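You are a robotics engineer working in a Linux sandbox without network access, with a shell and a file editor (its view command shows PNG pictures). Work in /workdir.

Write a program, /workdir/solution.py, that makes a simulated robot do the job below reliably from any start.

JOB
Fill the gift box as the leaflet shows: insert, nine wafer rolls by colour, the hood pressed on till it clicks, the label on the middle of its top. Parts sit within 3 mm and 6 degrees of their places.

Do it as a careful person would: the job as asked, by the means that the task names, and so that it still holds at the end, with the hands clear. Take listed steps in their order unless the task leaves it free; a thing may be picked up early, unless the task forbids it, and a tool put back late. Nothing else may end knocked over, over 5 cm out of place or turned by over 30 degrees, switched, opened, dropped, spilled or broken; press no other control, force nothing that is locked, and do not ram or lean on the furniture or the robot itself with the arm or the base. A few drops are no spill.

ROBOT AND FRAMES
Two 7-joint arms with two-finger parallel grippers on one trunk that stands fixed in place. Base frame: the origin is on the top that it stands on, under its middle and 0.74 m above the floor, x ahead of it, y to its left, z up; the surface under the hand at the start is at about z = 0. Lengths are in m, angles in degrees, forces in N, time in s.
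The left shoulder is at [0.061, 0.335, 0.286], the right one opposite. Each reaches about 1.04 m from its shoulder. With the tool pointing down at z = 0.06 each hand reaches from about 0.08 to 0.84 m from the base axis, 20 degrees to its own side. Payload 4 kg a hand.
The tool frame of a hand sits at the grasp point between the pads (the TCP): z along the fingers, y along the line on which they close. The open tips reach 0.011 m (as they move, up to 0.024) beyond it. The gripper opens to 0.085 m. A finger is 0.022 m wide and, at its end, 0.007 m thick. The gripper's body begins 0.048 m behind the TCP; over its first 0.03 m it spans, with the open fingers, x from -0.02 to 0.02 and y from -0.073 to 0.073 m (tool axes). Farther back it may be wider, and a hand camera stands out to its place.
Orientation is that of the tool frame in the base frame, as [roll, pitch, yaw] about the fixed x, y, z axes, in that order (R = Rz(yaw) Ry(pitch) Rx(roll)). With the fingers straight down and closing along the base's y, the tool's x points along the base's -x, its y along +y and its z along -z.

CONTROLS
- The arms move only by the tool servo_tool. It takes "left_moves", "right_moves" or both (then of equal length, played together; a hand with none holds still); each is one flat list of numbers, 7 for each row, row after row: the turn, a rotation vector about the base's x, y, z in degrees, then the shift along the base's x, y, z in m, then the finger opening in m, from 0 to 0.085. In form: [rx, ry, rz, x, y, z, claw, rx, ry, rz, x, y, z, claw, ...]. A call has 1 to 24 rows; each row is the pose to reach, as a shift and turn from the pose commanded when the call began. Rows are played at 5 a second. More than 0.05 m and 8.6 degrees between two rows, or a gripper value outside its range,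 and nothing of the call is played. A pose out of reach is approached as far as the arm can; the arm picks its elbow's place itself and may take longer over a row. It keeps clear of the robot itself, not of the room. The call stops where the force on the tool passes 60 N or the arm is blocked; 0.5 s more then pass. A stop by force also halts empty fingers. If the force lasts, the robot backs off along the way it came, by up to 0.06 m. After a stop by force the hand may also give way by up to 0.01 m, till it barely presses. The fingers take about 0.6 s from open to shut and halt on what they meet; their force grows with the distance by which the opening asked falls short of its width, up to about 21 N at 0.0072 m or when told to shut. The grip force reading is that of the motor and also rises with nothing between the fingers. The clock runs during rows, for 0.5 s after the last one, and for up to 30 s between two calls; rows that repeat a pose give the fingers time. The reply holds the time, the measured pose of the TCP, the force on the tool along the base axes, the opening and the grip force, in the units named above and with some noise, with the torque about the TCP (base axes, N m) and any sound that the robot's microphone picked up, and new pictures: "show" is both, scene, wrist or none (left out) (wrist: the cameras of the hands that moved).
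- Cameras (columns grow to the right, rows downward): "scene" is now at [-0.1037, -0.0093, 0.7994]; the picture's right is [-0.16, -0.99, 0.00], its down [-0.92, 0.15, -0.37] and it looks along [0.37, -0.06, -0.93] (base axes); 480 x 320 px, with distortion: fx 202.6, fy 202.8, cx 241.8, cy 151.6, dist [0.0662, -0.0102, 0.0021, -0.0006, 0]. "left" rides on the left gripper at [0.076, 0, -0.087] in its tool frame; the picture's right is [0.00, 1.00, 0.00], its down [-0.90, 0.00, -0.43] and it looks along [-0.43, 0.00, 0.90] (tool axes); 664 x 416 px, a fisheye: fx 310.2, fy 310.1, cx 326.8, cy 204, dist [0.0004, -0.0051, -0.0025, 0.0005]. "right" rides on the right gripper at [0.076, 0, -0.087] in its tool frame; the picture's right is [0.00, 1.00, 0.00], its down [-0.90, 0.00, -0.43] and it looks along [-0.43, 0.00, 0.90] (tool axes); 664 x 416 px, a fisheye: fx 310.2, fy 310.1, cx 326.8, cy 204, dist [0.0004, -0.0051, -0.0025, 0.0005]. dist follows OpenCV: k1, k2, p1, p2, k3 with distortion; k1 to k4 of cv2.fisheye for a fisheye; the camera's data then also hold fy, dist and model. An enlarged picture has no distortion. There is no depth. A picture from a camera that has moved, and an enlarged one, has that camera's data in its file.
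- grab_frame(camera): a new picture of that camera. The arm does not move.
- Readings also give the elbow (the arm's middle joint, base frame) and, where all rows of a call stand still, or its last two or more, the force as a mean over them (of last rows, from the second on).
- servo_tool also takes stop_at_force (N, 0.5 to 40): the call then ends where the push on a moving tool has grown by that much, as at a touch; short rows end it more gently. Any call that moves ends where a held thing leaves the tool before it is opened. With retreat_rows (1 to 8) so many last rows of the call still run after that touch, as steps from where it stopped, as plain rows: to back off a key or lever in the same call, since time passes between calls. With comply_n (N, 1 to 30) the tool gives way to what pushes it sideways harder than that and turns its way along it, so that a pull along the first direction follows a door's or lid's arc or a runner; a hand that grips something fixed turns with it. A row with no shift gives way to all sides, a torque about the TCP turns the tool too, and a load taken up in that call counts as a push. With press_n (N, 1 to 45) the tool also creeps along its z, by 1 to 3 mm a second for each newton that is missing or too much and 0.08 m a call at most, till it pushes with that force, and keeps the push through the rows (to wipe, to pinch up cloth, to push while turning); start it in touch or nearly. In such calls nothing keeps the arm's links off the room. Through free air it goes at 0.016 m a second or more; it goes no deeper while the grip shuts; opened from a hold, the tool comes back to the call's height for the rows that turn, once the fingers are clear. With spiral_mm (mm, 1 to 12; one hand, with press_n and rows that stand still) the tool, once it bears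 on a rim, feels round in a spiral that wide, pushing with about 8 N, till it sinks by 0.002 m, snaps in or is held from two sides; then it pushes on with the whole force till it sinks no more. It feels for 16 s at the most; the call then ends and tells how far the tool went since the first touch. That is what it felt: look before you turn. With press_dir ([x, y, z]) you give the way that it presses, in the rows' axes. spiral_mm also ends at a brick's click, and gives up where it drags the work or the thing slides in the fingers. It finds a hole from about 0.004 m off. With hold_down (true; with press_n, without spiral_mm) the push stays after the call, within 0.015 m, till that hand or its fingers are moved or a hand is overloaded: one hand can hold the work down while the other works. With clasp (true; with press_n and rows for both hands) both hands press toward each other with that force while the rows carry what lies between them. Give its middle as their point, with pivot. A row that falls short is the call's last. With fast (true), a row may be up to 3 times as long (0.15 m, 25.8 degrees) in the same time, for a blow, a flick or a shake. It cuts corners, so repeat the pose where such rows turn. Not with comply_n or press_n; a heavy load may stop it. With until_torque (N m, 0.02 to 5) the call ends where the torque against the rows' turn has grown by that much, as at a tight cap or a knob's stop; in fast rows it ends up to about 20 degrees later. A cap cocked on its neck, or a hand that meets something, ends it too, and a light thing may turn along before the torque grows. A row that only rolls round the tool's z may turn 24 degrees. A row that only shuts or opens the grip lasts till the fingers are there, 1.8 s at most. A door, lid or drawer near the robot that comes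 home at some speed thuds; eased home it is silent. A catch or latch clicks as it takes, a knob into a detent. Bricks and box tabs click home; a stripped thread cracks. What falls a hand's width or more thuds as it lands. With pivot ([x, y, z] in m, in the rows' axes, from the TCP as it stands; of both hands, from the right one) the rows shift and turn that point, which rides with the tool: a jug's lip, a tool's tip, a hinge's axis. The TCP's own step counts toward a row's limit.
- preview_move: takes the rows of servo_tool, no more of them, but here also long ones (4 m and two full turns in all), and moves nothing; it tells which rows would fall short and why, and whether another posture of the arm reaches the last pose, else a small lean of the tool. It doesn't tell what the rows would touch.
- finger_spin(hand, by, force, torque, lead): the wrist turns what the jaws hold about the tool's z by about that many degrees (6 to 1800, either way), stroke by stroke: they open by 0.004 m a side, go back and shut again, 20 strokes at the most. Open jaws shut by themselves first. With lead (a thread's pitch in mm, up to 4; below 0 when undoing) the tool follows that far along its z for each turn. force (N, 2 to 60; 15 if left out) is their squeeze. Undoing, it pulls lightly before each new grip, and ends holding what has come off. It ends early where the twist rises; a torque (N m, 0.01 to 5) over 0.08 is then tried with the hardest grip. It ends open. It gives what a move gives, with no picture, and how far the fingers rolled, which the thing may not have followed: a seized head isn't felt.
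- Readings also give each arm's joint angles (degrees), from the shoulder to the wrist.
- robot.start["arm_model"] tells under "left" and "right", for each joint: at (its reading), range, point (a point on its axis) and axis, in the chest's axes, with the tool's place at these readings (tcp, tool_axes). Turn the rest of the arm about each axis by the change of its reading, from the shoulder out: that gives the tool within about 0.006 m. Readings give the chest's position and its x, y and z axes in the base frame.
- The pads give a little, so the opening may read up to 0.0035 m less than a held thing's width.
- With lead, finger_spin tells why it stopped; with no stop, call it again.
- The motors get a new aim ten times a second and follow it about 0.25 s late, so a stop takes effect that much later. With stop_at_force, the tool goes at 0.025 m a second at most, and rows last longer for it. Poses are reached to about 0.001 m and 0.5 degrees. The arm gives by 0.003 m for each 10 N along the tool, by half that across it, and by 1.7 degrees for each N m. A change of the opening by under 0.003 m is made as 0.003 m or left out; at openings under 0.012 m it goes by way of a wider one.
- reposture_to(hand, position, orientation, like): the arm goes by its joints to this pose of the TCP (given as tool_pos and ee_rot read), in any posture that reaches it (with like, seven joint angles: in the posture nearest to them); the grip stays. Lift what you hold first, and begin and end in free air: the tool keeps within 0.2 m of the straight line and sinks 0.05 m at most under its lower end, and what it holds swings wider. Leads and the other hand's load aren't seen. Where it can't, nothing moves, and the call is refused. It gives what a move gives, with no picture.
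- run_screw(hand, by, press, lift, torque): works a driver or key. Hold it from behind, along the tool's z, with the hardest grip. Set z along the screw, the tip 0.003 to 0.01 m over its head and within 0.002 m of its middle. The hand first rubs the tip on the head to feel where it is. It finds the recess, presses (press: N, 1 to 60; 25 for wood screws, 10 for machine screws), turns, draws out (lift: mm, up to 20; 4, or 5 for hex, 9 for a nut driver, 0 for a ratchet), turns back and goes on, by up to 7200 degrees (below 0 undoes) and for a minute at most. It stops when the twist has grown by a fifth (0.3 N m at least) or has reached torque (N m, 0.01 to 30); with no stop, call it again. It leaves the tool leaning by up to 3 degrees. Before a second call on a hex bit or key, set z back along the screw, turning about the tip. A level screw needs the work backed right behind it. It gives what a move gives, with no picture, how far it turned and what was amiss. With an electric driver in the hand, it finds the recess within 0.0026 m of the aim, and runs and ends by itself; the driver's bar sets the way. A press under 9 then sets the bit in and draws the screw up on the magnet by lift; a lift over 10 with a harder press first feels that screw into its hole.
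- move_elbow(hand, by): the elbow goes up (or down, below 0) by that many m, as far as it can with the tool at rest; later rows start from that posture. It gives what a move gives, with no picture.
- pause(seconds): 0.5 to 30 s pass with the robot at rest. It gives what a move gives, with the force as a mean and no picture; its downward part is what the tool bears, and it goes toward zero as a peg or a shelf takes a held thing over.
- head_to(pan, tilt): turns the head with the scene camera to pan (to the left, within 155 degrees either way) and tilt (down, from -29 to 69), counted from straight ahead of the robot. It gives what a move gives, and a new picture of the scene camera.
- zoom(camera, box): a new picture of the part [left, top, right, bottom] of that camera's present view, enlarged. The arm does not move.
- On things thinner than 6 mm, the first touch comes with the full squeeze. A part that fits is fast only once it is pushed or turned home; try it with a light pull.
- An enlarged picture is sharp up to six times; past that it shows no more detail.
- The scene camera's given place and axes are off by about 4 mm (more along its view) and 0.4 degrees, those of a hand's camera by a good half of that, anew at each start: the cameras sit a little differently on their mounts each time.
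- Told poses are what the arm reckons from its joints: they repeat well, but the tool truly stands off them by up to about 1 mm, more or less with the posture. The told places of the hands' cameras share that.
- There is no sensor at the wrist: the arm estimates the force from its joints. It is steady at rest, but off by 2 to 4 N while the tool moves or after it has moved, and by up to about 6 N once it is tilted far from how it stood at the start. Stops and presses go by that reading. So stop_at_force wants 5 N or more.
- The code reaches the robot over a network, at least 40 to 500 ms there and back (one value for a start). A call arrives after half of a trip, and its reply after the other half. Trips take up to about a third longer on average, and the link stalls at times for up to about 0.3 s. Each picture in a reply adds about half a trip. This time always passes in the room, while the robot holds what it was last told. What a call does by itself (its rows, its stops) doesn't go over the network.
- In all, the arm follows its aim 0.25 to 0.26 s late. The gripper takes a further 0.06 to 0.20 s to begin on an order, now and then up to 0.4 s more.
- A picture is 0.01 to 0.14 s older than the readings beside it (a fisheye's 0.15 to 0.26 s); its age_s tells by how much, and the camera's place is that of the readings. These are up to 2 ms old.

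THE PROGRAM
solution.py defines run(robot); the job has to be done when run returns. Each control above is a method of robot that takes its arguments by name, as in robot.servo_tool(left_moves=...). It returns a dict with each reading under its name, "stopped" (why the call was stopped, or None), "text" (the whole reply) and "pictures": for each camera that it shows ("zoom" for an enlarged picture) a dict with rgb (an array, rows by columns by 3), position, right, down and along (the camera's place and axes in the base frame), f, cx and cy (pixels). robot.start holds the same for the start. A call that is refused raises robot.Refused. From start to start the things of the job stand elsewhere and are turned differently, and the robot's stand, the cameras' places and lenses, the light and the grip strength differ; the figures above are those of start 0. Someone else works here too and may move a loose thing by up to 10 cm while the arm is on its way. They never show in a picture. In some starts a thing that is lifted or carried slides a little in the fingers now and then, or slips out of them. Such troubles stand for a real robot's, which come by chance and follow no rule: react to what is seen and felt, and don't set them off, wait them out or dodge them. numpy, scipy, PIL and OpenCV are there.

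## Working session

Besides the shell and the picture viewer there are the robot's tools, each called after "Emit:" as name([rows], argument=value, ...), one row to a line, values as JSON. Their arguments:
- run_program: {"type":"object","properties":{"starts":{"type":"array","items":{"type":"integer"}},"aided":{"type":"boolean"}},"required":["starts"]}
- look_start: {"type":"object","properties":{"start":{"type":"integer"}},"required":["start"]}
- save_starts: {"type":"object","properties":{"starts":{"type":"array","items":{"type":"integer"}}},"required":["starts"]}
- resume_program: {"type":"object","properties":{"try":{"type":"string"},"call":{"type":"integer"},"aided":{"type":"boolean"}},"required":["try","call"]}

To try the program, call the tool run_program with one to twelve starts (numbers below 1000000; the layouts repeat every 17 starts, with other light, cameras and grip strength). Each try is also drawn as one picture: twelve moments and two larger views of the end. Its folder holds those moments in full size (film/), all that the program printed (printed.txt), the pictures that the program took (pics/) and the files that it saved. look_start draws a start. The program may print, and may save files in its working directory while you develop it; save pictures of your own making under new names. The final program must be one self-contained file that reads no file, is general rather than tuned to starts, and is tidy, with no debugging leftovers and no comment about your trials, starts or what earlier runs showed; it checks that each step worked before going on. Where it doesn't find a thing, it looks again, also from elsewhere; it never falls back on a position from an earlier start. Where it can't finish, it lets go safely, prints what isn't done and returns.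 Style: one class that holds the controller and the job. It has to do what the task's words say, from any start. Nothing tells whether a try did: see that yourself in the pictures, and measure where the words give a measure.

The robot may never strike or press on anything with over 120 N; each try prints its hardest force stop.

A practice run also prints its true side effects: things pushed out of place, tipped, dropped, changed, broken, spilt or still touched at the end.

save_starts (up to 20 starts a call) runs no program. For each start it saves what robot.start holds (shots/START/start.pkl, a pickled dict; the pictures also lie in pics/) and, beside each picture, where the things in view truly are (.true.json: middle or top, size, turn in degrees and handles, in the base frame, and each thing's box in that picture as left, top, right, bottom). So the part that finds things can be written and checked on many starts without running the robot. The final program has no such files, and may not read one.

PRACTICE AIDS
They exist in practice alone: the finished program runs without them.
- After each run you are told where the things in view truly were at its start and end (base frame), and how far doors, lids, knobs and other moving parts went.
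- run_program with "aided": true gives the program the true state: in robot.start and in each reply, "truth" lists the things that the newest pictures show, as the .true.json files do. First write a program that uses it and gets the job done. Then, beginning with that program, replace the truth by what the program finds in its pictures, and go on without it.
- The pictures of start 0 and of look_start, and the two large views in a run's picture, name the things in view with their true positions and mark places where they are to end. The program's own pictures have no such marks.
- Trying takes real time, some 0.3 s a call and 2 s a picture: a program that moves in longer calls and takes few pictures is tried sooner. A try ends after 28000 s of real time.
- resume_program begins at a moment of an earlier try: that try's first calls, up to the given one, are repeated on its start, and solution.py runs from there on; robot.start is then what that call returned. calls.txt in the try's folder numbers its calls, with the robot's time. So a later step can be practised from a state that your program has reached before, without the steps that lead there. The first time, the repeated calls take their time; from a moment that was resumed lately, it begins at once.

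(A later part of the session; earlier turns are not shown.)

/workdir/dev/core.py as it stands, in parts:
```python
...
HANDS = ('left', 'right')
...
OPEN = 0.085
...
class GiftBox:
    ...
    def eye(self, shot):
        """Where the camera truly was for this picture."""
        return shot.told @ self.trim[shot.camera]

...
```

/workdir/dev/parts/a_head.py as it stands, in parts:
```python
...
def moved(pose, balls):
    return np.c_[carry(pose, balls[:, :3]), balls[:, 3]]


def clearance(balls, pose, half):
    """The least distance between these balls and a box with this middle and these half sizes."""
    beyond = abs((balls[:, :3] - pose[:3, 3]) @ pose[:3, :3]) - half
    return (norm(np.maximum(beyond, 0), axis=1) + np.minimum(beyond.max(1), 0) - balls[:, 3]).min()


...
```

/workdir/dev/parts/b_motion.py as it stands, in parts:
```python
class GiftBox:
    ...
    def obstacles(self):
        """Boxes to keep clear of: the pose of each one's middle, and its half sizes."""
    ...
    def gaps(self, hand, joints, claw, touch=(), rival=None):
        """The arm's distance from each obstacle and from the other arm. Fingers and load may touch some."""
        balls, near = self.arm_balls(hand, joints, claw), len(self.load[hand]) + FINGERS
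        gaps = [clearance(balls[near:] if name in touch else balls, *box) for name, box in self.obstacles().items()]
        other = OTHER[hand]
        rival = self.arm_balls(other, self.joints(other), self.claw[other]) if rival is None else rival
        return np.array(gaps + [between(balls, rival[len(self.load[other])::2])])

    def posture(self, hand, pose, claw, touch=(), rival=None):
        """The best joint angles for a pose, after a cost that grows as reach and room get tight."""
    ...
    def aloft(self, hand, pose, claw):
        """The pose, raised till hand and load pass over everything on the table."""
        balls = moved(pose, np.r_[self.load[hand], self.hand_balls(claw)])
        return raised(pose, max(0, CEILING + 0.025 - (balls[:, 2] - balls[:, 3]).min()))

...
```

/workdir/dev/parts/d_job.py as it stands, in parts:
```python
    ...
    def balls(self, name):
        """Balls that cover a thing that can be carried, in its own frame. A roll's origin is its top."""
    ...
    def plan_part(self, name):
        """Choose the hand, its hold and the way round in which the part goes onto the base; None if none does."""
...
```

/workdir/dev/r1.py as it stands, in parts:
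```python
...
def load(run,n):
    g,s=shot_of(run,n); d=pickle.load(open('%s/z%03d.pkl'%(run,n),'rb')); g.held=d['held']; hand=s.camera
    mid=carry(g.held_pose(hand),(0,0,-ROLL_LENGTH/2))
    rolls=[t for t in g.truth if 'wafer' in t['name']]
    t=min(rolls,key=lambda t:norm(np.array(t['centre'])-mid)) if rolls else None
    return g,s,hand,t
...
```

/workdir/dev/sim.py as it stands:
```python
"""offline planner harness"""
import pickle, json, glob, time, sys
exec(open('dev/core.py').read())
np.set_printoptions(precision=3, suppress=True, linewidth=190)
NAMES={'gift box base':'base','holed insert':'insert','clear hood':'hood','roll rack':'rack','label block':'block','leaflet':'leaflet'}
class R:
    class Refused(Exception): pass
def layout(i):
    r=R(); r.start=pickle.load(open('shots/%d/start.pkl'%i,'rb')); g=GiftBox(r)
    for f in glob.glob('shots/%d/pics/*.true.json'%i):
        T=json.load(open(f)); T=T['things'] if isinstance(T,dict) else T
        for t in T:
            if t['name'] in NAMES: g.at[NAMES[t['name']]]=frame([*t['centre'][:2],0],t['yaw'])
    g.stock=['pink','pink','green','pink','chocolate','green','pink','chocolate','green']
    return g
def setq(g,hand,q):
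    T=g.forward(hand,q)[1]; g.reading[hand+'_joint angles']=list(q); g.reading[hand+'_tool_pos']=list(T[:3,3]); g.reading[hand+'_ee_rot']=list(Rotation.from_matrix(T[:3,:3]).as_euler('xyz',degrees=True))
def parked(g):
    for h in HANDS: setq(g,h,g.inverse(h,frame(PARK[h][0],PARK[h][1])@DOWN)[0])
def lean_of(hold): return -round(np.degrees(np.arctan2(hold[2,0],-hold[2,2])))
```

View /workdir/runs/099_start2036/film.png

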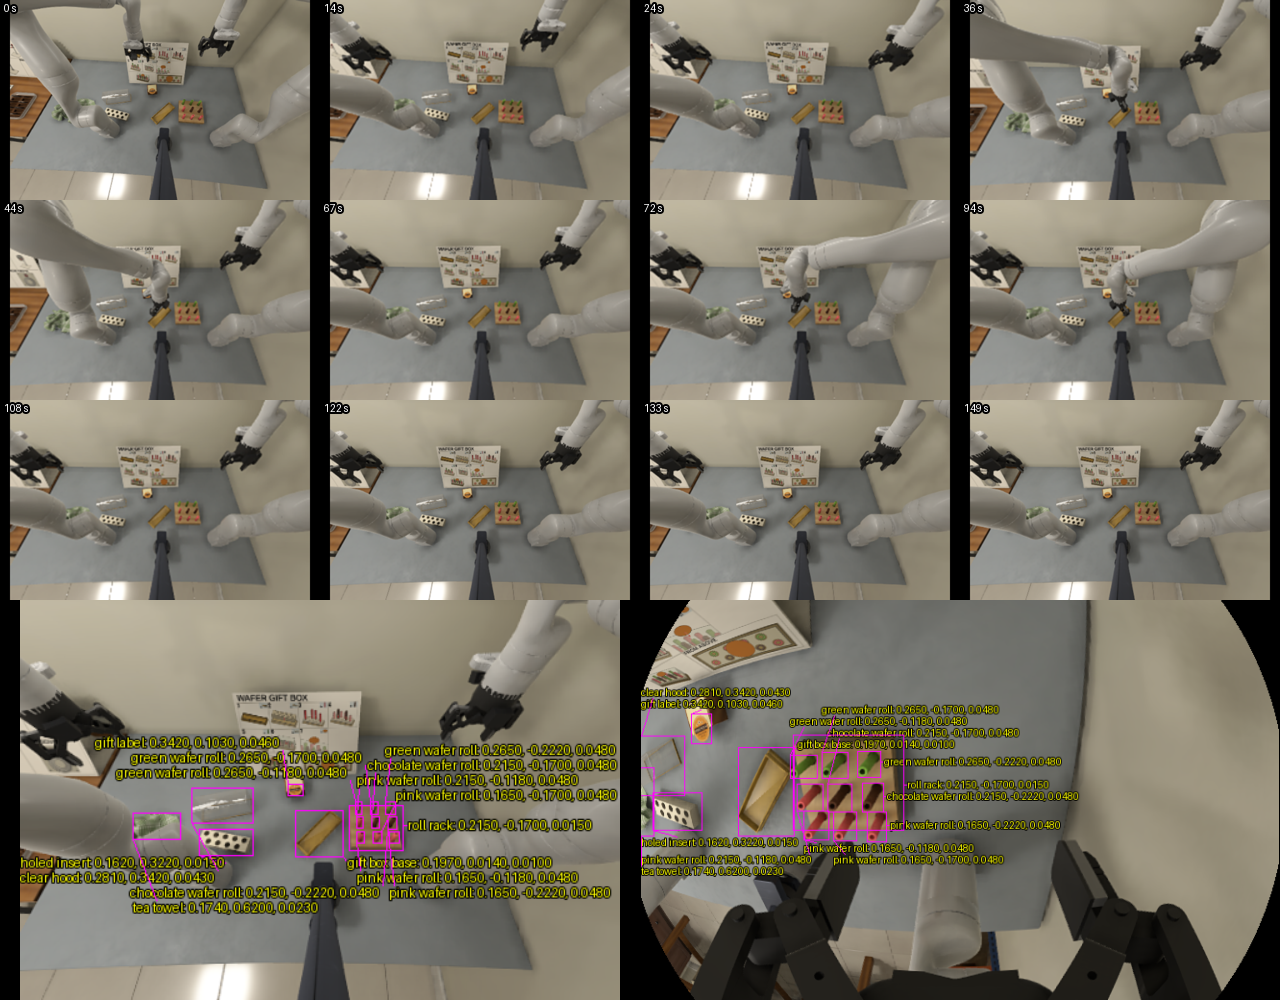

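```bash
cd /workdir; awk '{printf "%s:%s:%s ", $1,$2,$4}' runs/099_start2036/calls.txt | cut -c1-2500; echo; ls runs/099_start2036/pics | tr '\n' ' ' | cut -c1-1500; sed -n 60,174p dev/parts/b_motion.py
```

```text
1:1.4:servo_tool 2:2.9:move_elbow 3:3.9:servo_tool 4:5.9:move_elbow 5:14.2:reposture_to 6:15.4:servo_tool 7:23.9:reposture_to 8:25.0:servo_tool 9:26.1:head_to 10:26.3:zoom 11:26.4:zoom 12:26.6:zoom 13:26.8:zoom 14:27.4:zoom 15:29.0:zoom 16:29.7:zoom 17:30.3:zoom 18:30.5:zoom 19:36.0:reposture_to 20:37.1:servo_tool 21:37.2:zoom 22:44.2:reposture_to 23:45.4:servo_tool 24:45.5:zoom 25:58.4:reposture_to 26:59.6:servo_tool 27:59.6:zoom 28:66.6:reposture_to 29:67.8:servo_tool 30:71.6:reposture_to 31:72.8:servo_tool 32:72.9:zoom 33:79.8:reposture_to 34:81.0:servo_tool 35:81.1:zoom 36:94.0:reposture_to 37:95.2:servo_tool 38:95.3:zoom 39:108.1:reposture_to 40:109.3:servo_tool 41:110.4:head_to 42:110.5:zoom 43:110.7:zoom 44:110.8:zoom 45:111.0:zoom 46:111.6:zoom 47:113.2:zoom 48:113.9:zoom 49:114.6:zoom 50:122.4:head_to 51:122.6:zoom 52:122.7:zoom 53:122.8:zoom 54:123.0:zoom 55:123.6:zoom 56:125.2:zoom 57:125.9:zoom 58:126.5:zoom 59:133.0:head_to 60:133.1:zoom 61:133.2:zoom 62:133.4:zoom 63:133.6:zoom 64:134.1:zoom 65:135.8:zoom 66:136.5:zoom 67:137.1:zoom 68:144.8:head_to 69:145.0:zoom 70:145.2:zoom 71:145.3:zoom 72:145.5:zoom 73:146.1:zoom 74:147.8:zoom 75:148.5:zoom 76:149.1:zoom 

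000_left.json 000_left.png 000_right.json 000_right.png 000_scene.json 000_scene.png 012_scene.json 012_scene.png 013_zoom.json 013_zoom.png 014_zoom.json 014_zoom.png 015_zoom.json 015_zoom.png 016_zoom.json 016_zoom.png 017_zoom.json 017_zoom.png 018_zoom.json 018_zoom.png 019_zoom.json 019_zoom.png 020_zoom.json 020_zoom.png 021_zoom.json 021_zoom.png 025_zoom.json 025_zoom.png 029_zoom.json 029_zoom.png 033_zoom.json 033_zoom.png 040_zoom.json 040_zoom.png 044_zoom.json 044_zoom.png 048_zoom.json 048_zoom.png 052_scene.json 052_scene.png 053_zoom.json 053_zoom.png 054_zoom.json 054_zoom.png 055_zoom.json 055_zoom.png 056_zoom.json 056_zoom.png 057_zoom.json 057_zoom.png 058_zoom.json 058_zoom.png 059_zoom.json 059_zoom.png 060_zoom.json 060_zoom.png 061_scene.json 061_scene.png 062_zoom.json 062_zoom.png 063_zoom.json 063_zoom.png 064_zoom.json 064_zoom.png 065_zoom.json 065_zoom.png 066_zoom.json 066_zoom.png 067_zoom.json 067_zoom.png 068_zoom.json 068_zoom.png 069_zoom.json 069_zoom.png 070_scene.json 070_scene.png 071_zoom.json 071_zoom.png 072_zoom.json 072_zoom.png 073_zoom.json 073_zoom.png 074_zoom.json 074_zoom.png 075_zoom.json 075_zoom.png 076_zoom.json 076_zoom.png 077_zoom.json 077_zoom.png 078_zoom.json 078_zoom.png 079_scene.json 079_scene.png 080_zoom.json 080_zoom.png 081_zoom.json 081_zoom.png 082_zoom.json 082_zoom.png 083_zoom.json 083_zoom.png 084_zoom.json 084_zoom.png 085_zoom.json 085_zoom.png 086_zoom.json 086_zoom.png 087_zoom.json 087_zoom.png 
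    def inverse(self, hand, pose):
        """Joint angles for a pose, with the elbow straight above the line from shoulder to wrist."""
        arm = self.arm[hand]
        upper, fore, wrist = np.diff(arm.points[1::2, 2])
        aside = arm.points[5, 1] - arm.points[0, 1]
        x, y, z = pose[:3, 3] - wrist * pose[:3, 2] - arm.shoulder
        out = np.sqrt(max(x * x + y * y - aside * aside, 1e-9))
        cosine = (out * out + z * z - upper * upper - fore * fore) / (2 * upper * fore)
        if abs(cosine) > 0.96 or out < 0.06:
            return []
        swing, bend = np.arctan2(y, x) - np.arctan2(aside, out), np.arccos(cosine)
        lean = np.arctan2(out, z) - np.arctan2(fore * np.sin(bend), upper + fore * cosine)
        rest = frame(yaw=np.degrees(swing), pitch=np.degrees(lean + bend))[:3, :3].T @ pose[:3, :3] @ arm.tool.T
        a, c = np.arctan2(rest[1, 2], rest[0, 2]), np.arctan2(rest[2, 1], -rest[2, 0])
        b = np.arccos(np.clip(rest[2, 2], -1, 1))
        answers = [(np.degrees([swing, lean, 0, bend, *twists]) * np.round(arm.axes.sum(1)) + 180) % 360 - 180
                   for twists in ((a, b, c), (a + np.pi, -b, c + np.pi))]
        margin = np.array([20, 5, 0, 3, 10, 4, 4])
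        return [q for q in answers if (q > arm.limits[:, 0] + margin).all() and (q < arm.limits[:, 1] - margin).all()]

    def tip(self, claw):
        """How far the finger tips reach beyond the TCP at this opening."""
        return np.interp(claw, (0.016, 0.047, 0.06, OPEN), (0.024, 0.0213, 0.019, 0.011))

    def pinch(self, place, yaw, lean, claw):
        """The tool pose with the finger tips at a place, the wrist leaning toward the camera's side."""
        return place @ frame(yaw=yaw, pitch=-lean) @ DOWN @ frame((0, 0, -self.tip(claw)))

    def hand_balls(self, claw):
        """Balls that cover the hand in the tool frame: first the fingers, then links, body, camera and wrist."""
        tip, half = self.tip(claw), claw / 2
        knuckle = np.array([np.interp(claw, (0, 0.047, OPEN), (0.0555, 0.0615, 0.062)), -0.064 - 0.28 * claw])
        fingers, links = [], []
        for side in (-1, 1):
            for x in (-1, 0, 1):
                pad, back = (0.007 * x, side * (half + 0.004)), (0.004 * x, side * (half + 0.008))
                fingers += [chain((*pad, tip - 0.003), (*pad, tip - 0.036), 0.0042, 7),
                            chain((*back, tip - 0.012), (*back, tip - 0.045), 0.006, 5)]
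            for x in (-0.008, 0.008):
                outer, inner = (x, side * (half + 0.026), tip - 0.049), (1.4 * x, side * (half + 0.009), tip - 0.045)
                links += [chain(outer, (x, side * knuckle[0], knuckle[1]), 0.0075, 6),
                          chain(inner, (1.4 * x, side * 0.013, -0.08), 0.008, 5)]
        body = [(0, 0, -0.075, 0.03), (0, 0, -0.1, 0.042), (0, 0, -0.13, 0.042), (0.076, 0, -0.098, 0.021),
                (0.05, 0, -0.113, 0.015), (-0.042, 0, -0.102, 0.027),
                (0.052, -0.025, -0.153, 0.026), (0.052, 0.025, -0.153, 0.026)]
        return np.concatenate(fingers + links + [body, chain((0, 0, -0.17), (0, 0, -0.31), 0.047, 4)])

    def arm_balls(self, hand, joints, claw):
        """Balls that cover the load, the hand and the arm, in that order."""
        elbow, tool = self.forward(hand, joints)
        shoulder = self.arm[hand].shoulder
        return np.r_[moved(tool, np.r_[self.load[hand], self.hand_balls(claw)]),
                     chain(carry(tool, (0, 0, -0.31)), elbow, 0.05, 6),
                     chain(elbow, 0.6 * shoulder + 0.4 * elbow, 0.055, 5)]

    def obstacles(self):
        """Boxes to keep clear of: the pose of each one's middle, and its half sizes."""
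        boxes = {'table': (frame((0, 0, -1)), (3, 3, 1)), 'mast': (frame((-0.02, 0, 0)), (0.06, 0.035, 0.9))}
        for hand, yaw in product(HANDS, (0, 45, 90, 135)):
            boxes[hand, yaw] = (frame(self.arm[hand].shoulder * (1, 1, 0), yaw), (0.061, 0.0253, 0.33))
        for name in SURE:
            if name in self.at:
                boxes[name] = (self.at[name], np.multiply(SIZE[name], (0.5, 0.5, 1)))
        if any(self.stock):
            boxes['stock'] = (self.at['rack'], (0.061, 0.061, ROLL_TOP))
        if self.filled:
            boxes['filling'] = (self.at['base'], (0.075, 0.023, ROLL_TOP))
        if 'leaflet' in self.at:
            slope = self.at['leaflet'] @ frame((0, -0.107, 0), roll=-22) @ frame((0, 0.04, 0))
            boxes['leaflet'] = (slope, (0.222, 0.04, 0.3))
            boxes['shelf'] = (self.at['leaflet'] @ frame((0, 0.35, 1.2)), (2, 0.48, 0.48))
        else:
            boxes['leaflet'] = (frame((0.9, 0, 0)), (0.5, 1, SIZE['leaflet'][2]))
        # The room's side wall isn't measured, so the arms stay near the things and their own stands.
        edge = min([-0.49] + [pose[1, 3] - 0.3 for name, pose in self.at.items() if name == 'rack'])
        boxes['wall'] = (frame((0, edge - 1, 0)), (3, 1, 3))
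        return boxes

    def gaps(self, hand, joints, claw, touch=(), rival=None):
        """The arm's distance from each obstacle and from the other arm. Fingers and load may touch some."""
        balls, near = self.arm_balls(hand, joints, claw), len(self.load[hand]) + FINGERS
        gaps = [clearance(balls[near:] if name in touch else balls, *box) for name, box in self.obstacles().items()]
        other = OTHER[hand]
        rival = self.arm_balls(other, self.joints(other), self.claw[other]) if rival is None else rival
        return np.array(gaps + [between(balls, rival[len(self.load[other])::2])])

    def posture(self, hand, pose, claw, touch=(), rival=None):
        """The best joint angles for a pose, after a cost that grows as reach and room get tight."""
        best = (np.inf, None)
        for joints in self.inverse(hand, pose):
            gaps = self.gaps(hand, joints, claw, touch, rival)
            cost = 40 * (ramp(gaps, 0.04, 0) ** 2).sum() + 1000 * (gaps < 0.002).sum() + 0.04 * abs(joints[4]) \
                + 0.5 * max(0, 25 - abs(joints[5])) + 0.5 * max(0, 45 - joints[3]) + 0.5 * max(0, joints[3] - 136) \
                + 0.3 * max(0, abs(joints[6]) - 160)
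            if cost < best[0]:
                best = (cost, joints)
        return best

    def aloft(self, hand, pose, claw):
        """The pose, raised till hand and load pass over everything on the table."""
        balls = moved(pose, np.r_[self.load[hand], self.hand_balls(claw)])
        return raised(pose, max(0, CEILING + 0.025 - (balls[:, 2] - balls[:, 3]).min()))

    def effort(self, hand, pose, claw, touch=(), rival=None, rise=0.12):
        """The cost of working at a pose that is approached from straight above."""
        cost, joints = self.posture(hand, pose, claw, touch, rival)
        if joints is None:
            return np.inf
        above = [q for q in self.inverse(hand, raised(pose, rise)) if abs(q - joints).max() < 70]
        failed = sum(side == hand and norm((pose - other)[:2, 3]) < 0.025 and apart(pose, other)[1] < 12
                     for side, other in self.shunned)
        return cost + 60 * failed + (0 if above else np.inf)

    # ------------------------------------------------------------------ moving
```

```bash
cd /workdir; sed -n 243,325p dev/parts/b_motion.py; sed -n 147,172p dev/parts/d_job.py; sed -n 212,238p dev/parts/d_job.py; sed -n 272,312p dev/parts/d_job.py
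```

```text
        if reply['stopped']:
            raise RuntimeError(f'the {hand} arm was stopped: {reply["stopped"]}')

    def headroom(self, hand, route, least):
        """The least room on a way through these joint angles; what is near at its start may stay so."""
        room, grace = np.inf, np.maximum(0.02 - self.gaps(hand, route[0], self.claw[hand]), 0)
        for start, end in zip(route, route[1:]):
            for joints in np.linspace(start, end, int(abs(end - start).max() / 8) + 3)[1:]:
                balls = self.arm_balls(hand, joints, self.claw[hand])
                room = min(room, (self.gaps(hand, joints, self.claw[hand]) + grace).min(),
                           (balls[:, 2] - balls[:, 3]).min() - CEILING + 0.01)
                if room < least:
                    return room
        return room

    def routes(self, hand, pose, like):
        """Ways to a pose as lists of stops (pose, joint angles): the direct one first, then detours.

        With a load, which may slip, detours that stay low come first.
        """
        def stop_at(place, near):
            answers = self.inverse(hand, place)
            return (place, min(answers, key=lambda q: abs(q - near).sum())) if answers else None

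        here, now, goal = self.tool(hand), self.joints(hand), stop_at(pose, like)
        if goal is None:
            raise RuntimeError(f'the {hand} arm does not reach')
        yield [goal]
        way, chance = goal[1] - now, np.random.default_rng(0)
        middles = [now + way * (*[share] * 6, turned)
                   for share, turned in product((0.5, 0.25, 0.75, 1, 0), (0, 1, 0.5))]
        for share, turn in product((0.5, 0.2, 0.8), (0, 90, -90)):
            shoulder, wrist = (now + share * way)[[0, 6]]
            middles.append(np.array([shoulder, 0, 0, 85, 0, 90, np.clip(wrist + turn, -170, 170)]))
        middles += list(now + chance.uniform(0, 1, (200, 7)) * way
                        + chance.normal(0, (25, 15, 0, 15, 10, 10, 0), (200, 7)))
        detours = [(self.forward(hand, middle)[1], middle) for middle in middles]
        for place, middle in detours[:60] if self.held[hand] else ():
            yield [stop_at(raised(place, max(here[2, 3], pose[2, 3]) + 0.005 - place[2, 3]), middle), goal]
        for by in (0.05, 0.12, 0.22):
            yield [stop_at(raised(here, by), now), stop_at(raised(pose, by), like), goal]
        yield from ([stop_at(place, middle), goal] for place, middle in detours if place[2, 3] < 0.55)

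    def travel(self, hand, pose, like):
        """Go by the joints to a pose high over the table, by a detour where the direct way is tight."""
        best = (0, None)
        for route in filter(all, self.routes(hand, pose, like)):
            room = self.headroom(hand, [self.joints(hand)] + [joints for _, joints in route], best[0] + 0.003)
            if room > best[0] + 0.003:
                best = (room, route)
            if best[0] > 0.015:
                break
        if best[1] is None:
            raise RuntimeError(f'the {hand} arm has no free way')
        for place, joints in best[1]:
            self.swing(hand, place, joints)

    def go(self, hand, pose, claw=None, touch=()):
        """Up, over and down to a pose. One that the hand does not get to is shunned in later plans."""
        claw = self.claw[hand] if claw is None else claw
        joints = self.posture(hand, pose, claw, touch)[1]
        self.shunned.append((hand, pose))
        if joints is None:
            raise RuntimeError(f'the {hand} arm does not reach')
        self.rise(hand)
        if abs(claw - self.claw[hand]) > 0.003:
            self.move(hand, claw=claw, rest=1)
        self.travel(hand, self.aloft(hand, pose, claw), joints)
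        self.glide(hand, pose, step=0.025)
        self.shunned.pop()

    def parked(self, hand):
        """Balls that cover the arm in its parking place."""
        return self.arm_balls(hand, self.inverse(hand, frame(*PARK[hand]) @ DOWN)[0], OPEN)

    def park(self, hand):
        pose = frame(*PARK[hand]) @ DOWN
        if apart(self.tool(hand), pose)[0] > 0.02:
            self.go(hand, pose)

    def view_from_above(self, hand, name, height=0.15, twists=(0, 60, -60, 120, -120)):
        """Bring the hand's camera over a thing; twists are the wrist's angles to choose from."""
        self.park(OTHER[hand])
        place = self.at[name][:3, 3] * (1, 1, 0)
        heading = np.degrees(np.arctan2(*(place - self.arm[hand].shoulder)[1::-1]))
        views = [frame(place + (0, 0, z), heading + 180 + turn) @ DOWN
                 for z in (height, height + 0.07) for turn in twists]
        costs = [self.effort(hand, view, OPEN, rise=0) + rank for rank, view in enumerate(views)]
        self.go(hand, views[int(np.argmin(costs))], OPEN)

    def calibrate(self, hand):
        """Fit the camera's true place on the hand from three views of the base."""
        shots, places = [], []
        for turn, height in ((0, 0.2), (120, 0.14), (-120, 0.14)):
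            self.view_from_above(hand, 'base', height, (turn, turn + 20, turn - 20))
            shots.append(self.look(hand, self.corners('base', self.at['base'], 0.03)))
            self.measure(hand, 'base', shots[-1])
            places.append(self.at['base'])
        if max(apart(places[0], place)[0] for place in places) > 0.015:
            raise RuntimeError('the base was moved meanwhile')
        self.at['base'], share = self.fit(shots, 'base', places[0], (0.005, 0.005, 0, 0, 0, 3), 0.007, True)
        if share < 0.7:
            raise RuntimeError(f'the {hand} camera could not be calibrated')
        self.calibrated.add(hand)

    # ------------------------------------------------------------------ holding things
    def pick(self, hand, name, hold, width, squeeze):
        """Grip a standing thing by this hold. Returns False, and leaves it, if it is found to have been moved."""
        claw, planned = width + 0.014, self.at[name]
        self.park(OTHER[hand])
        self.go(hand, self.aloft(hand, planned @ hold, OPEN), OPEN)
        self.shunned.append((hand, planned @ hold))
        self.measure(hand, name)
        if name == 'insert' and apart(planned, self.at['hood'])[0] < 0.2:
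            with suppress(RuntimeError):
                self.measure(hand, 'hood', wide=False)
        effort = self.effort(hand, self.at[name] @ hold, claw, self.around(name))
        if apart(planned, self.at[name])[0] > 0.02 or effort > 400:
            return False
        planned = self.at[name]
        self.glide(hand, raised(planned @ hold, 0.045), claw=min(claw + 0.008, OPEN), step=0.02)
        self.measure(hand, name)
        if apart(planned, self.at[name])[0] > 0.004:
            return False
        self.glide(hand, raised(self.at[name] @ hold, 0.04), claw=claw)
        if self.move(hand, self.at[name] @ hold, step=0.005, stop_at_force=10):
            raise RuntimeError(f'the fingers met something on the way to the {name}')
        self.grip(hand, width - squeeze)
        self.take(hand, name, self.at[name])
        if not self.holds(hand):
            raise RuntimeError(f'the fingers closed on nothing instead of the {name}')
        del self.at[name], self.shunned[-1]
        return True
    def hold_on(self, name, yaw, lean, offset):
        """The tool's pose, in the part's own frame, that holds the insert or hood across its width."""
        _, width, height = SIZE[name]
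        depth = {'insert': 0.0115, 'hood': 0.028}[name] - 0.011 * abs(np.sin(np.radians(lean)))
        return self.pinch(frame((offset, 0, height - depth)), yaw, lean, width)

    def seat(self, name, turn):
        return self.at['base'] @ frame((0, 0, SEAT[name]), turn)

    def plan_part(self, name):
        """Choose the hand, its hold and the way round in which the part goes onto the base; None if none does."""
        claw, best = SIZE[name][1] + 0.014, (400, None)
        touch = (name, 'base', 'filling', 'insert') if name == 'hood' else (name, 'base')
        offsets = (0, 0.012, -0.012, 0.025, -0.025, 0.04, -0.04, 0.055, -0.055)
        for hand in HANDS:
            rival = self.parked(OTHER[hand])
            for offset, lean, yaw in product(offsets, (0, 8, -8, 15, -15, 22, 30, 38), (0, 180)):
                cost = abs(lean) + 600 * abs(offset)
                if cost < best[0]:
                    hold = self.hold_on(name, yaw, lean, offset)
                    cost += self.effort(hand, self.at[name] @ hold, claw, self.around(name), rival)
                    for turn in (0, 180) if cost < best[0] else ():
                        total = cost + self.effort(hand, self.seat(name, turn) @ hold, claw, touch, rival)
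                        if total < best[0]:
                            best = (total, (hand, hold, turn))
        return best[1]

    def fetch_part(self, name):
        """Pick up the insert or hood. Returns the hand, and the way round in which the part is to go."""
        for _ in range(5):
            plan = self.plan_part(name)
            if plan is None and name == 'insert':
                self.put_down(self.fetch_part('hood')[0])
                plan = self.plan_part(name)
            if plan is None:
                raise RuntimeError(f'no hand can take the {name}')
            hand, hold, turn = plan
            if self.pick(hand, name, hold, SIZE[name][1], SQUEEZE):
                self.glide(hand, raised(self.tool(hand), 0.02), step=0.008, rest=0)
                return hand, turn
        raise RuntimeError(f'the {name} does not stay in its place')
```

```bash
cd /workdir; cat dev/hook.py | cut -c1-220; cat dev/build.py | cut -c1-220
```

```text
# ================================================================== DEV HOOKS
import pickle, traceback, os
np.set_printoptions(precision=4, suppress=True, linewidth=200)
def log(*a):
    with open('log.txt', 'a') as f: print(*a, file=f)
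def P(p):
    if p is None: return 'None'
    r = Rotation.from_matrix(p[:3, :3]).as_euler('xyz', degrees=True)
    return '[%.1f %.1f %.1f|%.1f %.1f %.1f]' % (*(p[:3, 3]*1000), *r)
class Spy:
    def __init__(s, r, n=0): s.__dict__.update(r=r, n=n, pic=0, truth=None)
    def __getattr__(s, k):
        a = getattr(s.r, k)
        if k in ('start', 'Refused'): return a
        def f(**kw):
            s.n += 1
            try: rep = a(**kw)
            except s.r.Refused as e:
                log('  #%d REFUSED' % s.n, k, str(e)[:200]); raise
            if rep.get('truth'): s.truth = rep['truth']
            if 'heard' in rep['text']: log('  HEARD', k, [x for x in rep if 'hear' in x], [l for l in rep['text'].splitlines() if 'heard' in l][:2])
            if k == 'zoom': s.pic = s.n; s.last_pic = rep['pictures']['zoom']
            elif k in ('servo_tool', 'reposture_to', 'pause', 'move_elbow'):
                h = kw.get('hand') or ('left' if 'left_moves' in kw else 'right')
                extra = [l[:230] for l in rep['text'].split('\n') if l.strip() and not any(w in l for w in ('time:', '_tool_pos', '_ee_rot', '_force:', '_torque', '_gap', 'angles', '_elbow', 'chest', 'head pan', 'allow a
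                log('  #%d %.0fs %s %s' % (s.n, rep['time'], k[:3], h[0]), [round(v*1000, 1) for v in rep[h+'_tool_pos']], rep[h+'_ee_rot'], 'F', rep[h+'_contact_force'], 'g %.1f %.1f' % (rep[h+'_finger_gap']*1000, rep[h
                    [int(v) for v in rep[h+'_joint angles']] if k[0] in 'rm' else {a: b for a, b in kw.items() if 'moves' not in a} or '', ('STOP '+str(rep["stopped"])[:60]) if rep["stopped"] else "", [e for e in extra i
            return rep
        return f
def overlay(g, shot, name, pose, path):
    sc = 1.5; im = cv2.resize(shot.rgb[..., ::-1], None, fx=sc, fy=sc, interpolation=cv2.INTER_CUBIC); eye = g.eye(shot)
    cs, _ = cv2.findContours(cv2.resize(shot.hidden, None, fx=sc, fy=sc).astype(np.uint8), cv2.RETR_LIST, cv2.CHAIN_APPROX_NONE); cv2.drawContours(im, cs, -1, (255, 128, 0), 1)
    for pts, tan, look in g.outline(name, carry(np.linalg.inv(pose), eye[:3, 3])):
        f, n, s, seen, clear = g.edge_points(shot, eye, carry(pose, pts), tan@pose[:3, :3].T, look, .0007)
        for uv, col in ((g.project(shot, carry(pose, pts)), (255, 0, 255)), (f[clear], (255, 255, 0))):
            for u, v in uv:
                if abs(u)+abs(v) < 5000: cv2.circle(im, (int((u+.5)*sc*16-8), int((v+.5)*sc*16-8)), 20, col, -1, cv2.LINE_AA, 4)
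    cv2.imwrite(path, im, [cv2.IMWRITE_JPEG_QUALITY, 88])
def state(g): return {k: v for k, v in g.__dict__.items() if k not in ('robot', 'reading')}
class Dev(GiftBox):
    def develop(s, camera, picture, points):
        shot = super().develop(camera, picture, points); shot.rgb = picture['rgb']; shot.n = s.robot.pic
        cv2.imwrite('z%03d.png' % shot.n, picture['rgb'][..., ::-1])
        pickle.dump(dict(camera=camera, pic={k: v for k, v in picture.items() if k != 'rgb'}, trim=s.trim, tone=s.table_tone, at=s.at, filled=s.filled, mount=s.mount, done=s.done, stock=s.stock, claw=s.claw, load=s.load,
                         reading={k: v for k, v in s.reading.items() if k not in ('pictures', 'text', 'truth', 'arm_model')}, truth=s.robot.truth), open('z%03d.pkl' % shot.n, 'wb'))
        return shot
    def search(s, shots, name, *a, **k):
        p, sc = super().search(shots, name, *a, **k); log('  z%d search %s %.2f' % (shots[0].n, name, sc), P(p)); return p, sc
    def fit(s, shots, name, pose, *a, **k):
        p, sh = super().fit(shots, name, pose, *a, **k); d = np.linalg.inv(pose)@p
        log('  z%d fit %s %.2f' % (shots[0].n, name, sh), P(p), 'd', P(d), ('trim '+P(s.trim[shots[0].camera])) if len(shots) > 1 else '')
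        overlay(s, shots[0], name, p, 'f%03d_%s.jpg' % (shots[0].n, name.replace(' ', ''))); return p, sh
    def move(s, hand, *poses, **k):
        r = super().move(hand, *poses, **k)
        if poses: log('       err', P(np.linalg.inv(frame(poses[-1][:3, 3]))@s.tool(hand)@np.linalg.inv(poses[-1])@frame(poses[-1][:3, 3])))
        return r
def _stays(s, hand):
    r = GiftBox.roll_slide(s, hand); log('  z%d stays %.1f' % (s.robot.pic, r*1000)); return r
Dev.roll_slide = _stays
def traced(name):
    def f(s, *a, **k):
        log('> %s #%d' % (name, s.robot.n), [x for x in a if isinstance(x, (str, int, float))])
        if name.startswith(('place_', 'press_')) or name in ('survey',): pickle.dump(state(s), open('s%03d_%s.pkl' % (s.robot.n, name), 'wb'))
        try: r = getattr(GiftBox, name)(s, *a, **k)
        except RuntimeError as e:
            log('! %s: %s' % (name, str(e)[:200]))
            if name.startswith(('place_', 'press_')) and name != 'place_rolls' and 'truth' in s.robot.start: truth(s, 'trouble', 'box', 'insert', 'hood', 'label', 'rack', 'wafer')
            raise
        if name.startswith('plan_'): log('<', name, [P(x) if getattr(x, 'shape', 0) == (4, 4) else x for x in r or ()])
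        return r
    return f
for _n in dir(GiftBox):
    if _n.startswith(('place_', 'plan_', 'fetch_', 'aim_', 'press_', 'sink_', 'recover', 'put_')) and _n != 'plan_laying' or _n in ('survey', 'calibrate', 'let_go'): setattr(Dev, _n, traced(_n))
SKIP = False
def _rolls(s, colour, f=Dev.place_rolls):
    if not SKIP: f(s, colour)
Dev.place_rolls = _rolls
def _mv(g, hand, *a, _m=Dev.move, **k):
    r = _m(g, hand, *a, **k)
    if 'truth' in g.robot.start and 'pressing the hood' in g.done and 'label' not in g.done and g.peeled and (g.claw[hand] < .008) and k.get('step', 1) < .011: truth(g, '', 'gift label', 'hood')
    return r
Dev.move = _mv
RESUME = None
EXP = None
NAMES={'gift box base':'base','holed insert':'insert','clear hood':'hood','roll rack':'rack','label block':'block','leaflet':'leaflet'}
def from_truth(g, T):
    for t in T:
        if t['name'] in NAMES: g.at[NAMES[t['name']]] = frame([*t['centre'][:2], 0], t['yaw'])
def truth(g, tag, *names, cam='scene'):
    T = g.robot.grab_frame(camera=cam)['truth']
    log('  T', tag, ' | '.join('%s %s yaw %s tilt %s z %s' % (t['name'][-5:], [round(v*1000) for v in t['centre']], t['yaw'], t['tilt'], [round(v*1000) for v in t['foot_top_z']]) for t in T if any(n in t['name'] for n in
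    return T
def verdict(g):
    T = g.robot.grab_frame(camera='scene')['truth']; pickle.dump(T, open('end.pkl', 'wb')); d = {t['name']: t for t in T}
    if 'gift box base' not in d: return log('V no base')
    b = d['gift box base']; B = frame([*b['centre'][:2], 0], b['yaw']); out = []
    for n in ('holed insert', 'clear hood', 'gift label'):
        if n in d: out.append('%s %s y%d t%d' % (n[-5:], np.round(carry(inv(B), d[n]['centre'])*1000, 1), (d[n]['yaw']-b['yaw']+90) % 180-90, d[n]['tilt']))
    out.append('rolls ' + ' '.join('%s%d/%d/%d/t%d' % (t['name'][0], *np.round(carry(inv(B), t['centre'])*1000), t['tilt']) for t in sorted(T, key=lambda t: carry(inv(B), t['centre'])[0]) if 'wafer' in t['name']))
    log('V', ' | '.join(out), 'time', g.reading['time'])
def run(robot):
    try:
        if RESUME:
            g = Dev.__new__(Dev); g.__dict__.update(pickle.load(open(RESUME[0], 'rb'))); g.robot = Spy(robot, int(os.path.basename(RESUME[0])[1:4])); g.reading = dict(robot.start)
            g.__dict__.setdefault("shunned", [])
            globals().update(g=g); exec(RESUME[1], globals())
        elif EXP:
            g = Dev(Spy(robot)); globals().update(g=g, K=int(os.getcwd().split('start')[-1].split('_')[0].split('/')[0]) if 'start' in os.getcwd() else os.getcwd()); exec(EXP, globals())
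        else:
            g = Dev(Spy(robot)); g.run()
            if 'truth' in robot.start: verdict(g)
    except Exception:
        log(traceback.format_exc()); print(traceback.format_exc()[-400:])
import sys, os
s=''.join(open('dev/parts/%s.py'%n).read() for n in ('a_head','b_motion','c_vision','d_job'))
open('dev/core.py','w').write(s)
if len(sys.argv)>1:
    s+=open('dev/hook.py').read()
    if os.environ.get('SKIP'): s=s.replace('SKIP = False','SKIP = True')
    if sys.argv[1]=='exp': s=s.replace('EXP = None','EXP = %r'%open(sys.argv[2]).read())
    if len(sys.argv)>3: s=s.replace('RESUME = None','RESUME = %r'%((sys.argv[2],open(sys.argv[3]).read() if sys.argv[3].endswith('.py') else sys.argv[3]),))
open('solution.py','w').write(s); compile(s,'solution.py','exec')
```

```bash
cd /workdir; python dev/build.py dev
```

```text
(no output)
```

Emit:
run_program(starts=[2036], aided=true)

```text
start 2036: the program ran to its end; ended at 152 s after 82 calls; force stops 0; side effects: none; picture: runs/100_start2036/film.png
truly, at the start (base frame, m): gift box base middle [0.197, 0.014, 0.01], turned 137.0 degrees; holed insert middle [0.162, 0.322, 0.015], turned 79.0 degrees; pink wafer roll middle [0.165, -0.118, 0.048], turned -90.0 degrees; pink wafer roll middle [0.165, -0.17, 0.048], turned -90.0 degrees; pink wafer roll middle [0.165, -0.222, 0.048], turned -90.0 degrees; pink wafer roll middle [0.215, -0.118, 0.048], turned -90.0 degrees; chocolate wafer roll middle [0.215, -0.17, 0.048], turned -90.0 degrees; chocolate wafer roll middle [0.215, -0.222, 0.048], turned -90.0 degrees; green wafer roll middle [0.265, -0.118, 0.048], turned -90.0 degrees; green wafer roll middle [0.265, -0.17, 0.048], turned -90.0 degrees; green wafer roll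 middle [0.265, -0.222, 0.048], turned -90.0 degrees; gift label middle [0.342, 0.103, 0.046], turned -81.0 degrees; clear hood middle [0.281, 0.342, 0.043], turned 102.0 degrees; leaflet middle [0.528, 0.087, 0.133], turned -88.0 degrees; label block middle [0.367, 0.107, 0.023], turned -81.0 degrees; roll rack middle [0.215, -0.17, 0.015], turned -90.0 degrees
truly, at the end (base frame, m): gift box base middle [0.197, 0.014, 0.01], turned 137.0 degrees; holed insert middle [0.162, 0.322, 0.015], turned 79.0 degrees; pink wafer roll middle [0.165, -0.118, 0.048], turned -90.0 degrees; pink wafer roll middle [0.165, -0.17, 0.048], turned -90.0 degrees; pink wafer roll middle [0.165, -0.222, 0.048], turned -90.0 degrees; pink wafer roll middle [0.215, -0.118, 0.048], turned -90.0 degrees; chocolate wafer roll middle [0.215, -0.17, 0.048], turned -90.0 degrees; chocolate wafer roll middle [0.215, -0.222, 0.048], turned -90.0 degrees; green wafer roll middle [0.265, -0.118, 0.048], turned -90.0 degrees; green wafer roll middle [0.265, -0.17, 0.048], turned -90.0 degrees; green wafer roll middle [0.265, -0.222, 0.048], turned -90.0 degrees; gift label middle [0.342, 0.103, 0.046], turned -81.0 degrees; clear hood middle [0.281, 0.342, 0.043], turned 102.0 degrees; tea towel middle [0.174, 0.62, 0.023], its own corners [[0.236, 0.721, 0.034], [0.122, 0.703, 0.001], [0.167, 0.572, 0.058], [0.27, 0.556, 0.005]], 26% lying open; roll rack middle [0.215, -0.17, 0.015], turned -90.0 degrees
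Trouble: the right arm has no free way.
Trouble: the left arm has no free way.
Trouble: the right arm has no free way.
Trouble: the left arm has no free way.
Trouble: the right arm has no free way.
Not done: insert, pink rolls, chocolate rolls, green rolls, hood, pressing the hood, label, pressing the label, label on the middle
```

```bash
cd /workdir; grep -E "^[<>!]|search|fit leaflet" runs/100_start2036/log.txt | cut -c1-170 | head -40; ls runs/100_start2036/*.pkl | grep "/s" | tr '\n' ' '
cat > /tmp/a.py <<'E'
exec(open('dev/sim.py').read())
import os
g=layout(13); print({k:np.round(v[:2,3],3) for k,v in g.at.items()})
f=sorted(glob.glob('runs/100_start2036/s*_place_insert.pkl'))[0]
g.__dict__.update(pickle.load(open(f,'rb'))); parked(g)
print({k:np.round(v[:2,3],3) for k,v in g.at.items()}, {h:g.arm[h].shoulder for h in HANDS})
for n in range(5):
    plan=g.plan_part('insert'); print(plan and (plan[0],lean_of(plan[1]),np.round(plan[1][0,3],3),plan[2]))
    if not plan: break
    hand,hold,turn=plan; pose=g.aloft(hand,g.at['insert']@hold,OPEN)
    c,q=g.posture(hand,pose,OPEN); print(' cost',c,q, pose[:3,3])
    gp=g.gaps(hand,q,OPEN); names=list(g.obstacles())+['rival']
    print('  ',[(names[i],round(gp[i]*1000)) for i in np.argsort(gp)[:3]])
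    g.shunned.append((hand,pose))
E
python /tmp/a.py
```

```text
> let_go #4 []
> survey #4 []
  z10 search rack 0.93 [220.0 -174.0 0.0|0.0 0.0 -90.0]
  z13 search rack 0.94 [223.0 -174.0 0.0|0.0 0.0 -89.0]
  z10 search base 0.92 [202.0 10.5 0.0|0.0 0.0 138.0]
  z14 search base 0.95 [202.0 10.5 0.0|0.0 0.0 138.0]
  z10 search insert 0.76 [170.5 318.0 0.0|0.0 0.0 78.0]
  z15 search insert 0.76 [168.7 316.8 0.0|0.0 0.0 79.0]
  z10 search hood 0.43 [289.0 337.5 0.0|0.0 0.0 102.0]
  z16 search hood 0.77 [289.3 336.0 0.0|0.0 0.0 102.0]
  z10 search block 0.90 [371.5 100.5 0.0|0.0 0.0 -84.0]
  z17 search block 0.84 [371.3 102.0 0.0|0.0 0.0 -81.0]
  z18 search leaflet 0.46 [540.0 80.0 0.0|0.0 0.0 -90.0]
> calibrate #18 ['left']
  z21 search base 0.95 [198.8 11.4 0.0|0.0 0.0 138.0]
  z24 search base 0.88 [198.5 15.6 0.0|0.0 0.0 138.0]
  z27 search base 0.90 [195.5 12.3 0.0|0.0 0.0 138.0]
> calibrate #27 ['right']
  z32 search base 0.99 [197.2 15.7 0.0|0.0 0.0 137.2]
  z35 search base 0.95 [196.3 12.4 0.0|0.0 0.0 137.2]
  z38 search base 0.95 [196.2 14.6 0.0|0.0 0.0 137.2]
> place_insert #38 []
> fetch_part #38 ['insert']
> plan_part #38 ['insert']
< plan_part ['right', '[-60.5 0.0 41.9|180.0 -15.0 -0.0]', 0]
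! fetch_part: the right arm has no free way
! place_insert: the right arm has no free way
> let_go #39 []
> survey #39 []
  z43 search rack 0.93 [220.0 -174.0 0.0|0.0 0.0 -90.0]
  z46 search rack 0.94 [223.0 -174.0 0.0|0.0 0.0 -89.0]
  z43 search base 0.92 [202.0 10.5 0.0|0.0 0.0 138.0]
  z47 search base 0.95 [202.0 10.5 0.0|0.0 0.0 138.0]
  z43 search insert 0.76 [170.5 318.0 0.0|0.0 0.0 78.0]
  z48 search insert 0.76 [168.7 316.8 0.0|0.0 0.0 79.0]
  z43 search hood 0.44 [289.0 337.5 0.0|0.0 0.0 102.0]
  z49 search hood 0.77 [289.3 336.0 0.0|0.0 0.0 102.0]
  z43 search block 0.90 [371.5 100.5 0.0|0.0 0.0 -84.0]
  z50 search block 0.84 [371.3 102.0 0.0|0.0 0.0 -81.0]
> place_insert #50 []
runs/100_start2036/s004_survey.pkl runs/100_start2036/s038_place_insert.pkl runs/100_start2036/s039_survey.pkl runs/100_start2036/s050_place_insert.pkl runs/100_start2036/s051_survey.pkl runs/100_start2036/s060_place_insert.pkl runs/100_start2036/s061_survey.pkl runs/100_start2036/s070_place_insert.pkl runs/100_start2036/s071_survey.pkl runs/100_start2036/s080_place_insert.pkl {'base': array([0.197, 0.014]), 'insert': array([0.162, 0.322]), 'hood': array([0.281, 0.342]), 'leaflet': array([0.528, 0.086]), 'block': array([0.368, 0.107]), 'rack': array([ 0.215, -0.17 ])}
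{'rack': array([ 0.223, -0.174]), 'base': array([0.197, 0.015]), 'insert': array([0.169, 0.317]), 'hood': array([0.289, 0.336]), 'block': array([0.371, 0.102]), 'leaflet': array([0.54, 0.08])} {'left': array([0.06 , 0.33 , 0.286]), 'right': array([ 0.06 , -0.33 ,  0.286])}
('right', -15, np.float64(-0.061), 0)
 cost 2112.612429181522 [80.723 37.79   0.    87.27   0.679 39.943 -2.19 ] [0.157 0.257 0.139]
   [(('left', 135), -4), (('left', 90), -3), (('left', 0), 9)]
('left', 38, np.float64(-0.053), 0)
 cost 2091.3832638301606 [ 75.895  21.033   0.    138.663  18.17   56.942  10.106] [0.159 0.265 0.14 ]
   [(('left', 135), 1), (('left', 90), 1), (('left', 0), 17)]
('right', -15, np.float64(-0.061), 0)
 cost 2112.612429181522 [80.723 37.79   0.    87.27   0.679 39.943 -2.19 ] [0.157 0.257 0.139]
   [(('left', 135), -4), (('left', 90), -3), (('left', 0), 9)]
('left', 38, np.float64(-0.053), 0)
 cost 2091.3832638301606 [ 75.895  21.033   0.    138.663  18.17   56.942  10.106] [0.159 0.265 0.14 ]
   [(('left', 135), 1), (('left', 90), 1), (('left', 0), 17)]
('right', -15, np.float64(-0.061), 0)
 cost 2112.612429181522 [80.723 37.79   0.    87.27   0.679 39.943 -2.19 ] [0.157 0.257 0.139]
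   [(('left', 135), -4), (('left', 90), -3), (('left', 0), 9)]
```

```bash
cd /workdir; cat > /tmp/a.py <<'E'
exec(open('dev/sim.py').read())
import os
S=sorted(int(d) for d in os.listdir('shots') if d.isdigit())
rows=[]
for i in S:
    g=layout(i); rows.append((i,*g.arm['left'].shoulder,*g.arm['right'].shoulder))
    if i%17==13: print(i,g.arm['left'].shoulder,g.at.get('insert',np.eye(4))[:2,3])
R_=np.array(rows); print(len(S),R_[:,1:].min(0),R_[:,1:].max(0))
for i in range(17):
    g=layout(i)
    print(i, {n:round(1000*min(clearance(moved(g.at[n],g.balls(n)),*b) for k,b in g.obstacles().items() if isinstance(k,tuple))) for n in ('insert','hood') if n in g.at}, g.arm['left'].shoulder)
E
python /tmp/a.py; sed -n 1,22p dev/parts/d_job.py; sed -n 82,85p dev/parts/d_job.py; sed -n 105,131p dev/parts/d_job.py; grep -n "^SIZE\|^SQUEEZE\|^CEILING\|^PARK" -A1 dev/parts/a_head.py
```

```text
13 [0.06  0.33  0.286] [0.162 0.322]
1016 [0.06  0.33  0.286] [0.162 0.322]
1033 [0.06  0.33  0.286] [0.162 0.322]
1050 [0.06  0.33  0.286] [0.162 0.322]
1067 [0.06  0.33  0.286] [0.162 0.322]
1084 [0.06  0.33  0.286] [0.162 0.322]
117 [ 0.06   0.33   0.286  0.06  -0.33   0.286] [ 0.06   0.33   0.286  0.06  -0.33   0.286]
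0 {'insert': 46, 'hood': 163} [0.06  0.33  0.286]
1 {'insert': 151, 'hood': 230} [0.06  0.33  0.286]
2 {'insert': 65, 'hood': 148} [0.06  0.33  0.286]
3 {'insert': 18, 'hood': 113} [0.06  0.33  0.286]
4 {'insert': 111, 'hood': 204} [0.06  0.33  0.286]
5 {'insert': 50, 'hood': 137} [0.06  0.33  0.286]
6 {'insert': 9, 'hood': 135} [0.06  0.33  0.286]
7 {'insert': 31, 'hood': 145} [0.06  0.33  0.286]
8 {'insert': 60, 'hood': 182} [0.06  0.33  0.286]
9 {'insert': 125, 'hood': 227} [0.06  0.33  0.286]
10 {'insert': 23, 'hood': 177} [0.06  0.33  0.286]
11 {'insert': 79, 'hood': 193} [0.06  0.33  0.286]
12 {'insert': 33, 'hood': 125} [0.06  0.33  0.286]
13 {'insert': 14, 'hood': 124} [0.06  0.33  0.286]
14 {'insert': 109, 'hood': 208} [0.06  0.33  0.286]
15 {'insert': 33, 'hood': 181} [0.06  0.33  0.286]
16 {'insert': 195, 'hood': 170} [0.06  0.33  0.286]

    # ------------------------------------------------------------------ knowing where things are

    def corners(self, name, pose, margin=0.0):
        """A thing's corners, a margin farther out; of the clear hood, those of its lower part."""
        x, y = np.array(SIZE[name][:2]) / 2 + margin
        return carry(pose, list(product((-x, x), (-y, y), (0, 0.02 if name == 'hood' else SIZE[name][2]))))

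    def balls(self, name):
        """Balls that cover a thing that can be carried, in its own frame. A roll's origin is its top."""
        if name in FILLING:
            return chain((0, 0, -0.002), (0, 0, 0.008 - ROLL_LENGTH), 0.0088, 14)
        if name == 'label':
            return np.c_[arc((0, 0, 0), LABEL_RADIUS - 0.003, 0, 330, 12)[0], np.full(12, 0.003)]
        if name == 'block':
            feet = [(x, y, 0.012, 0.012) for x, y in product((-0.026, 0, 0.026), (-0.021, 0, 0.021))]
            return np.r_[feet, moved(frame(LABEL_ON_BLOCK), self.balls('label'))]
        length, width, height = SIZE[name]
        radius = min(width, height) / 2
        return np.concatenate([chain((radius / 2 - length / 2, y, z), (length / 2 - radius / 2, y, z), radius, 12)
                               for y in {radius - width / 2, width / 2 - radius} for z in {radius, height - radius}])

    def around(self, name):
        """The things that the fingers may come close to as they take this one."""
        return (name, 'base', 'insert', 'filling') if self.perched(name) else (name,)

    def measure(self, hand, name, shot=None, wide=True):
        """Measure a standing thing from where the hand is, seeking it all around if it has been moved."""
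        guess, perched = self.at[name], self.perched(name)
        if perched and name == 'hood':
            return
        lies = [frame((*guess[:2, 3], height), yaw_of(guess), tilt)
                for height, tilt in (INSERT_LIES if perched else [(guess[2, 3], 0)])]
        for reach, turn in ((0.03, 12), (0.13, 90 if name in ('base', 'hood', 'rack') else 180))[:1 + wide]:
            if shot is None or reach > 0.1:
                shot = self.look(hand, self.corners(name, guess, reach - 0.005))
            yaws = range(-turn, turn + 1, 2 if name == 'hood' else 3)
            poses, scores = zip(*[self.search([shot], name, lie, reach, yaws) for lie in lies])
            if max(scores) < 0.8 * self.sure(name):
                continue
            pose, share, slack = poses[0], 1, (0.005, 0.005, 0, 0, 0, 3)
            if name == 'rack':
                self.stock = self.rack_colours(shot, pose)
            elif perched:
                pose, share = self.best_fit(shot, name, poses, (0.005, 0.005, 0.004, 3, 3, 3), 0.004)
            elif name == 'insert':
                pose, share = self.fit_insert(shot, pose, slack)
            elif hand in self.calibrated and name != 'fallen hood':
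                pose, share = self.fit([shot], name, pose, slack)
            if share > 0.42:
                return self.note(name, pose)
        raise RuntimeError(f'the {name} is not where it was')

23:SIZE = {'base': (0.173, 0.060, 0.020), 'insert': (0.160, 0.0472, 0.030), 'hood': (0.173, 0.060, 0.086),
24-        'rack': (0.160, 0.150, 0.030), 'block': (0.070, 0.060, 0.046), 'leaflet': (0.420, 0.190, 0.265),
--
47:SQUEEZE = 0.003                                  # the opening asked lies so far under a part's width
48-LABEL_TILT = 20                                  # the fingers hold the label at this angle to the level
--
61:CEILING = 0.10                                   # nothing on the table but the leaflet is higher
62:PARK = {'left': ((0.27, 0.51, 0.35), 220), 'right': ((0.32, -0.34, 0.35), 180)}
63-
```

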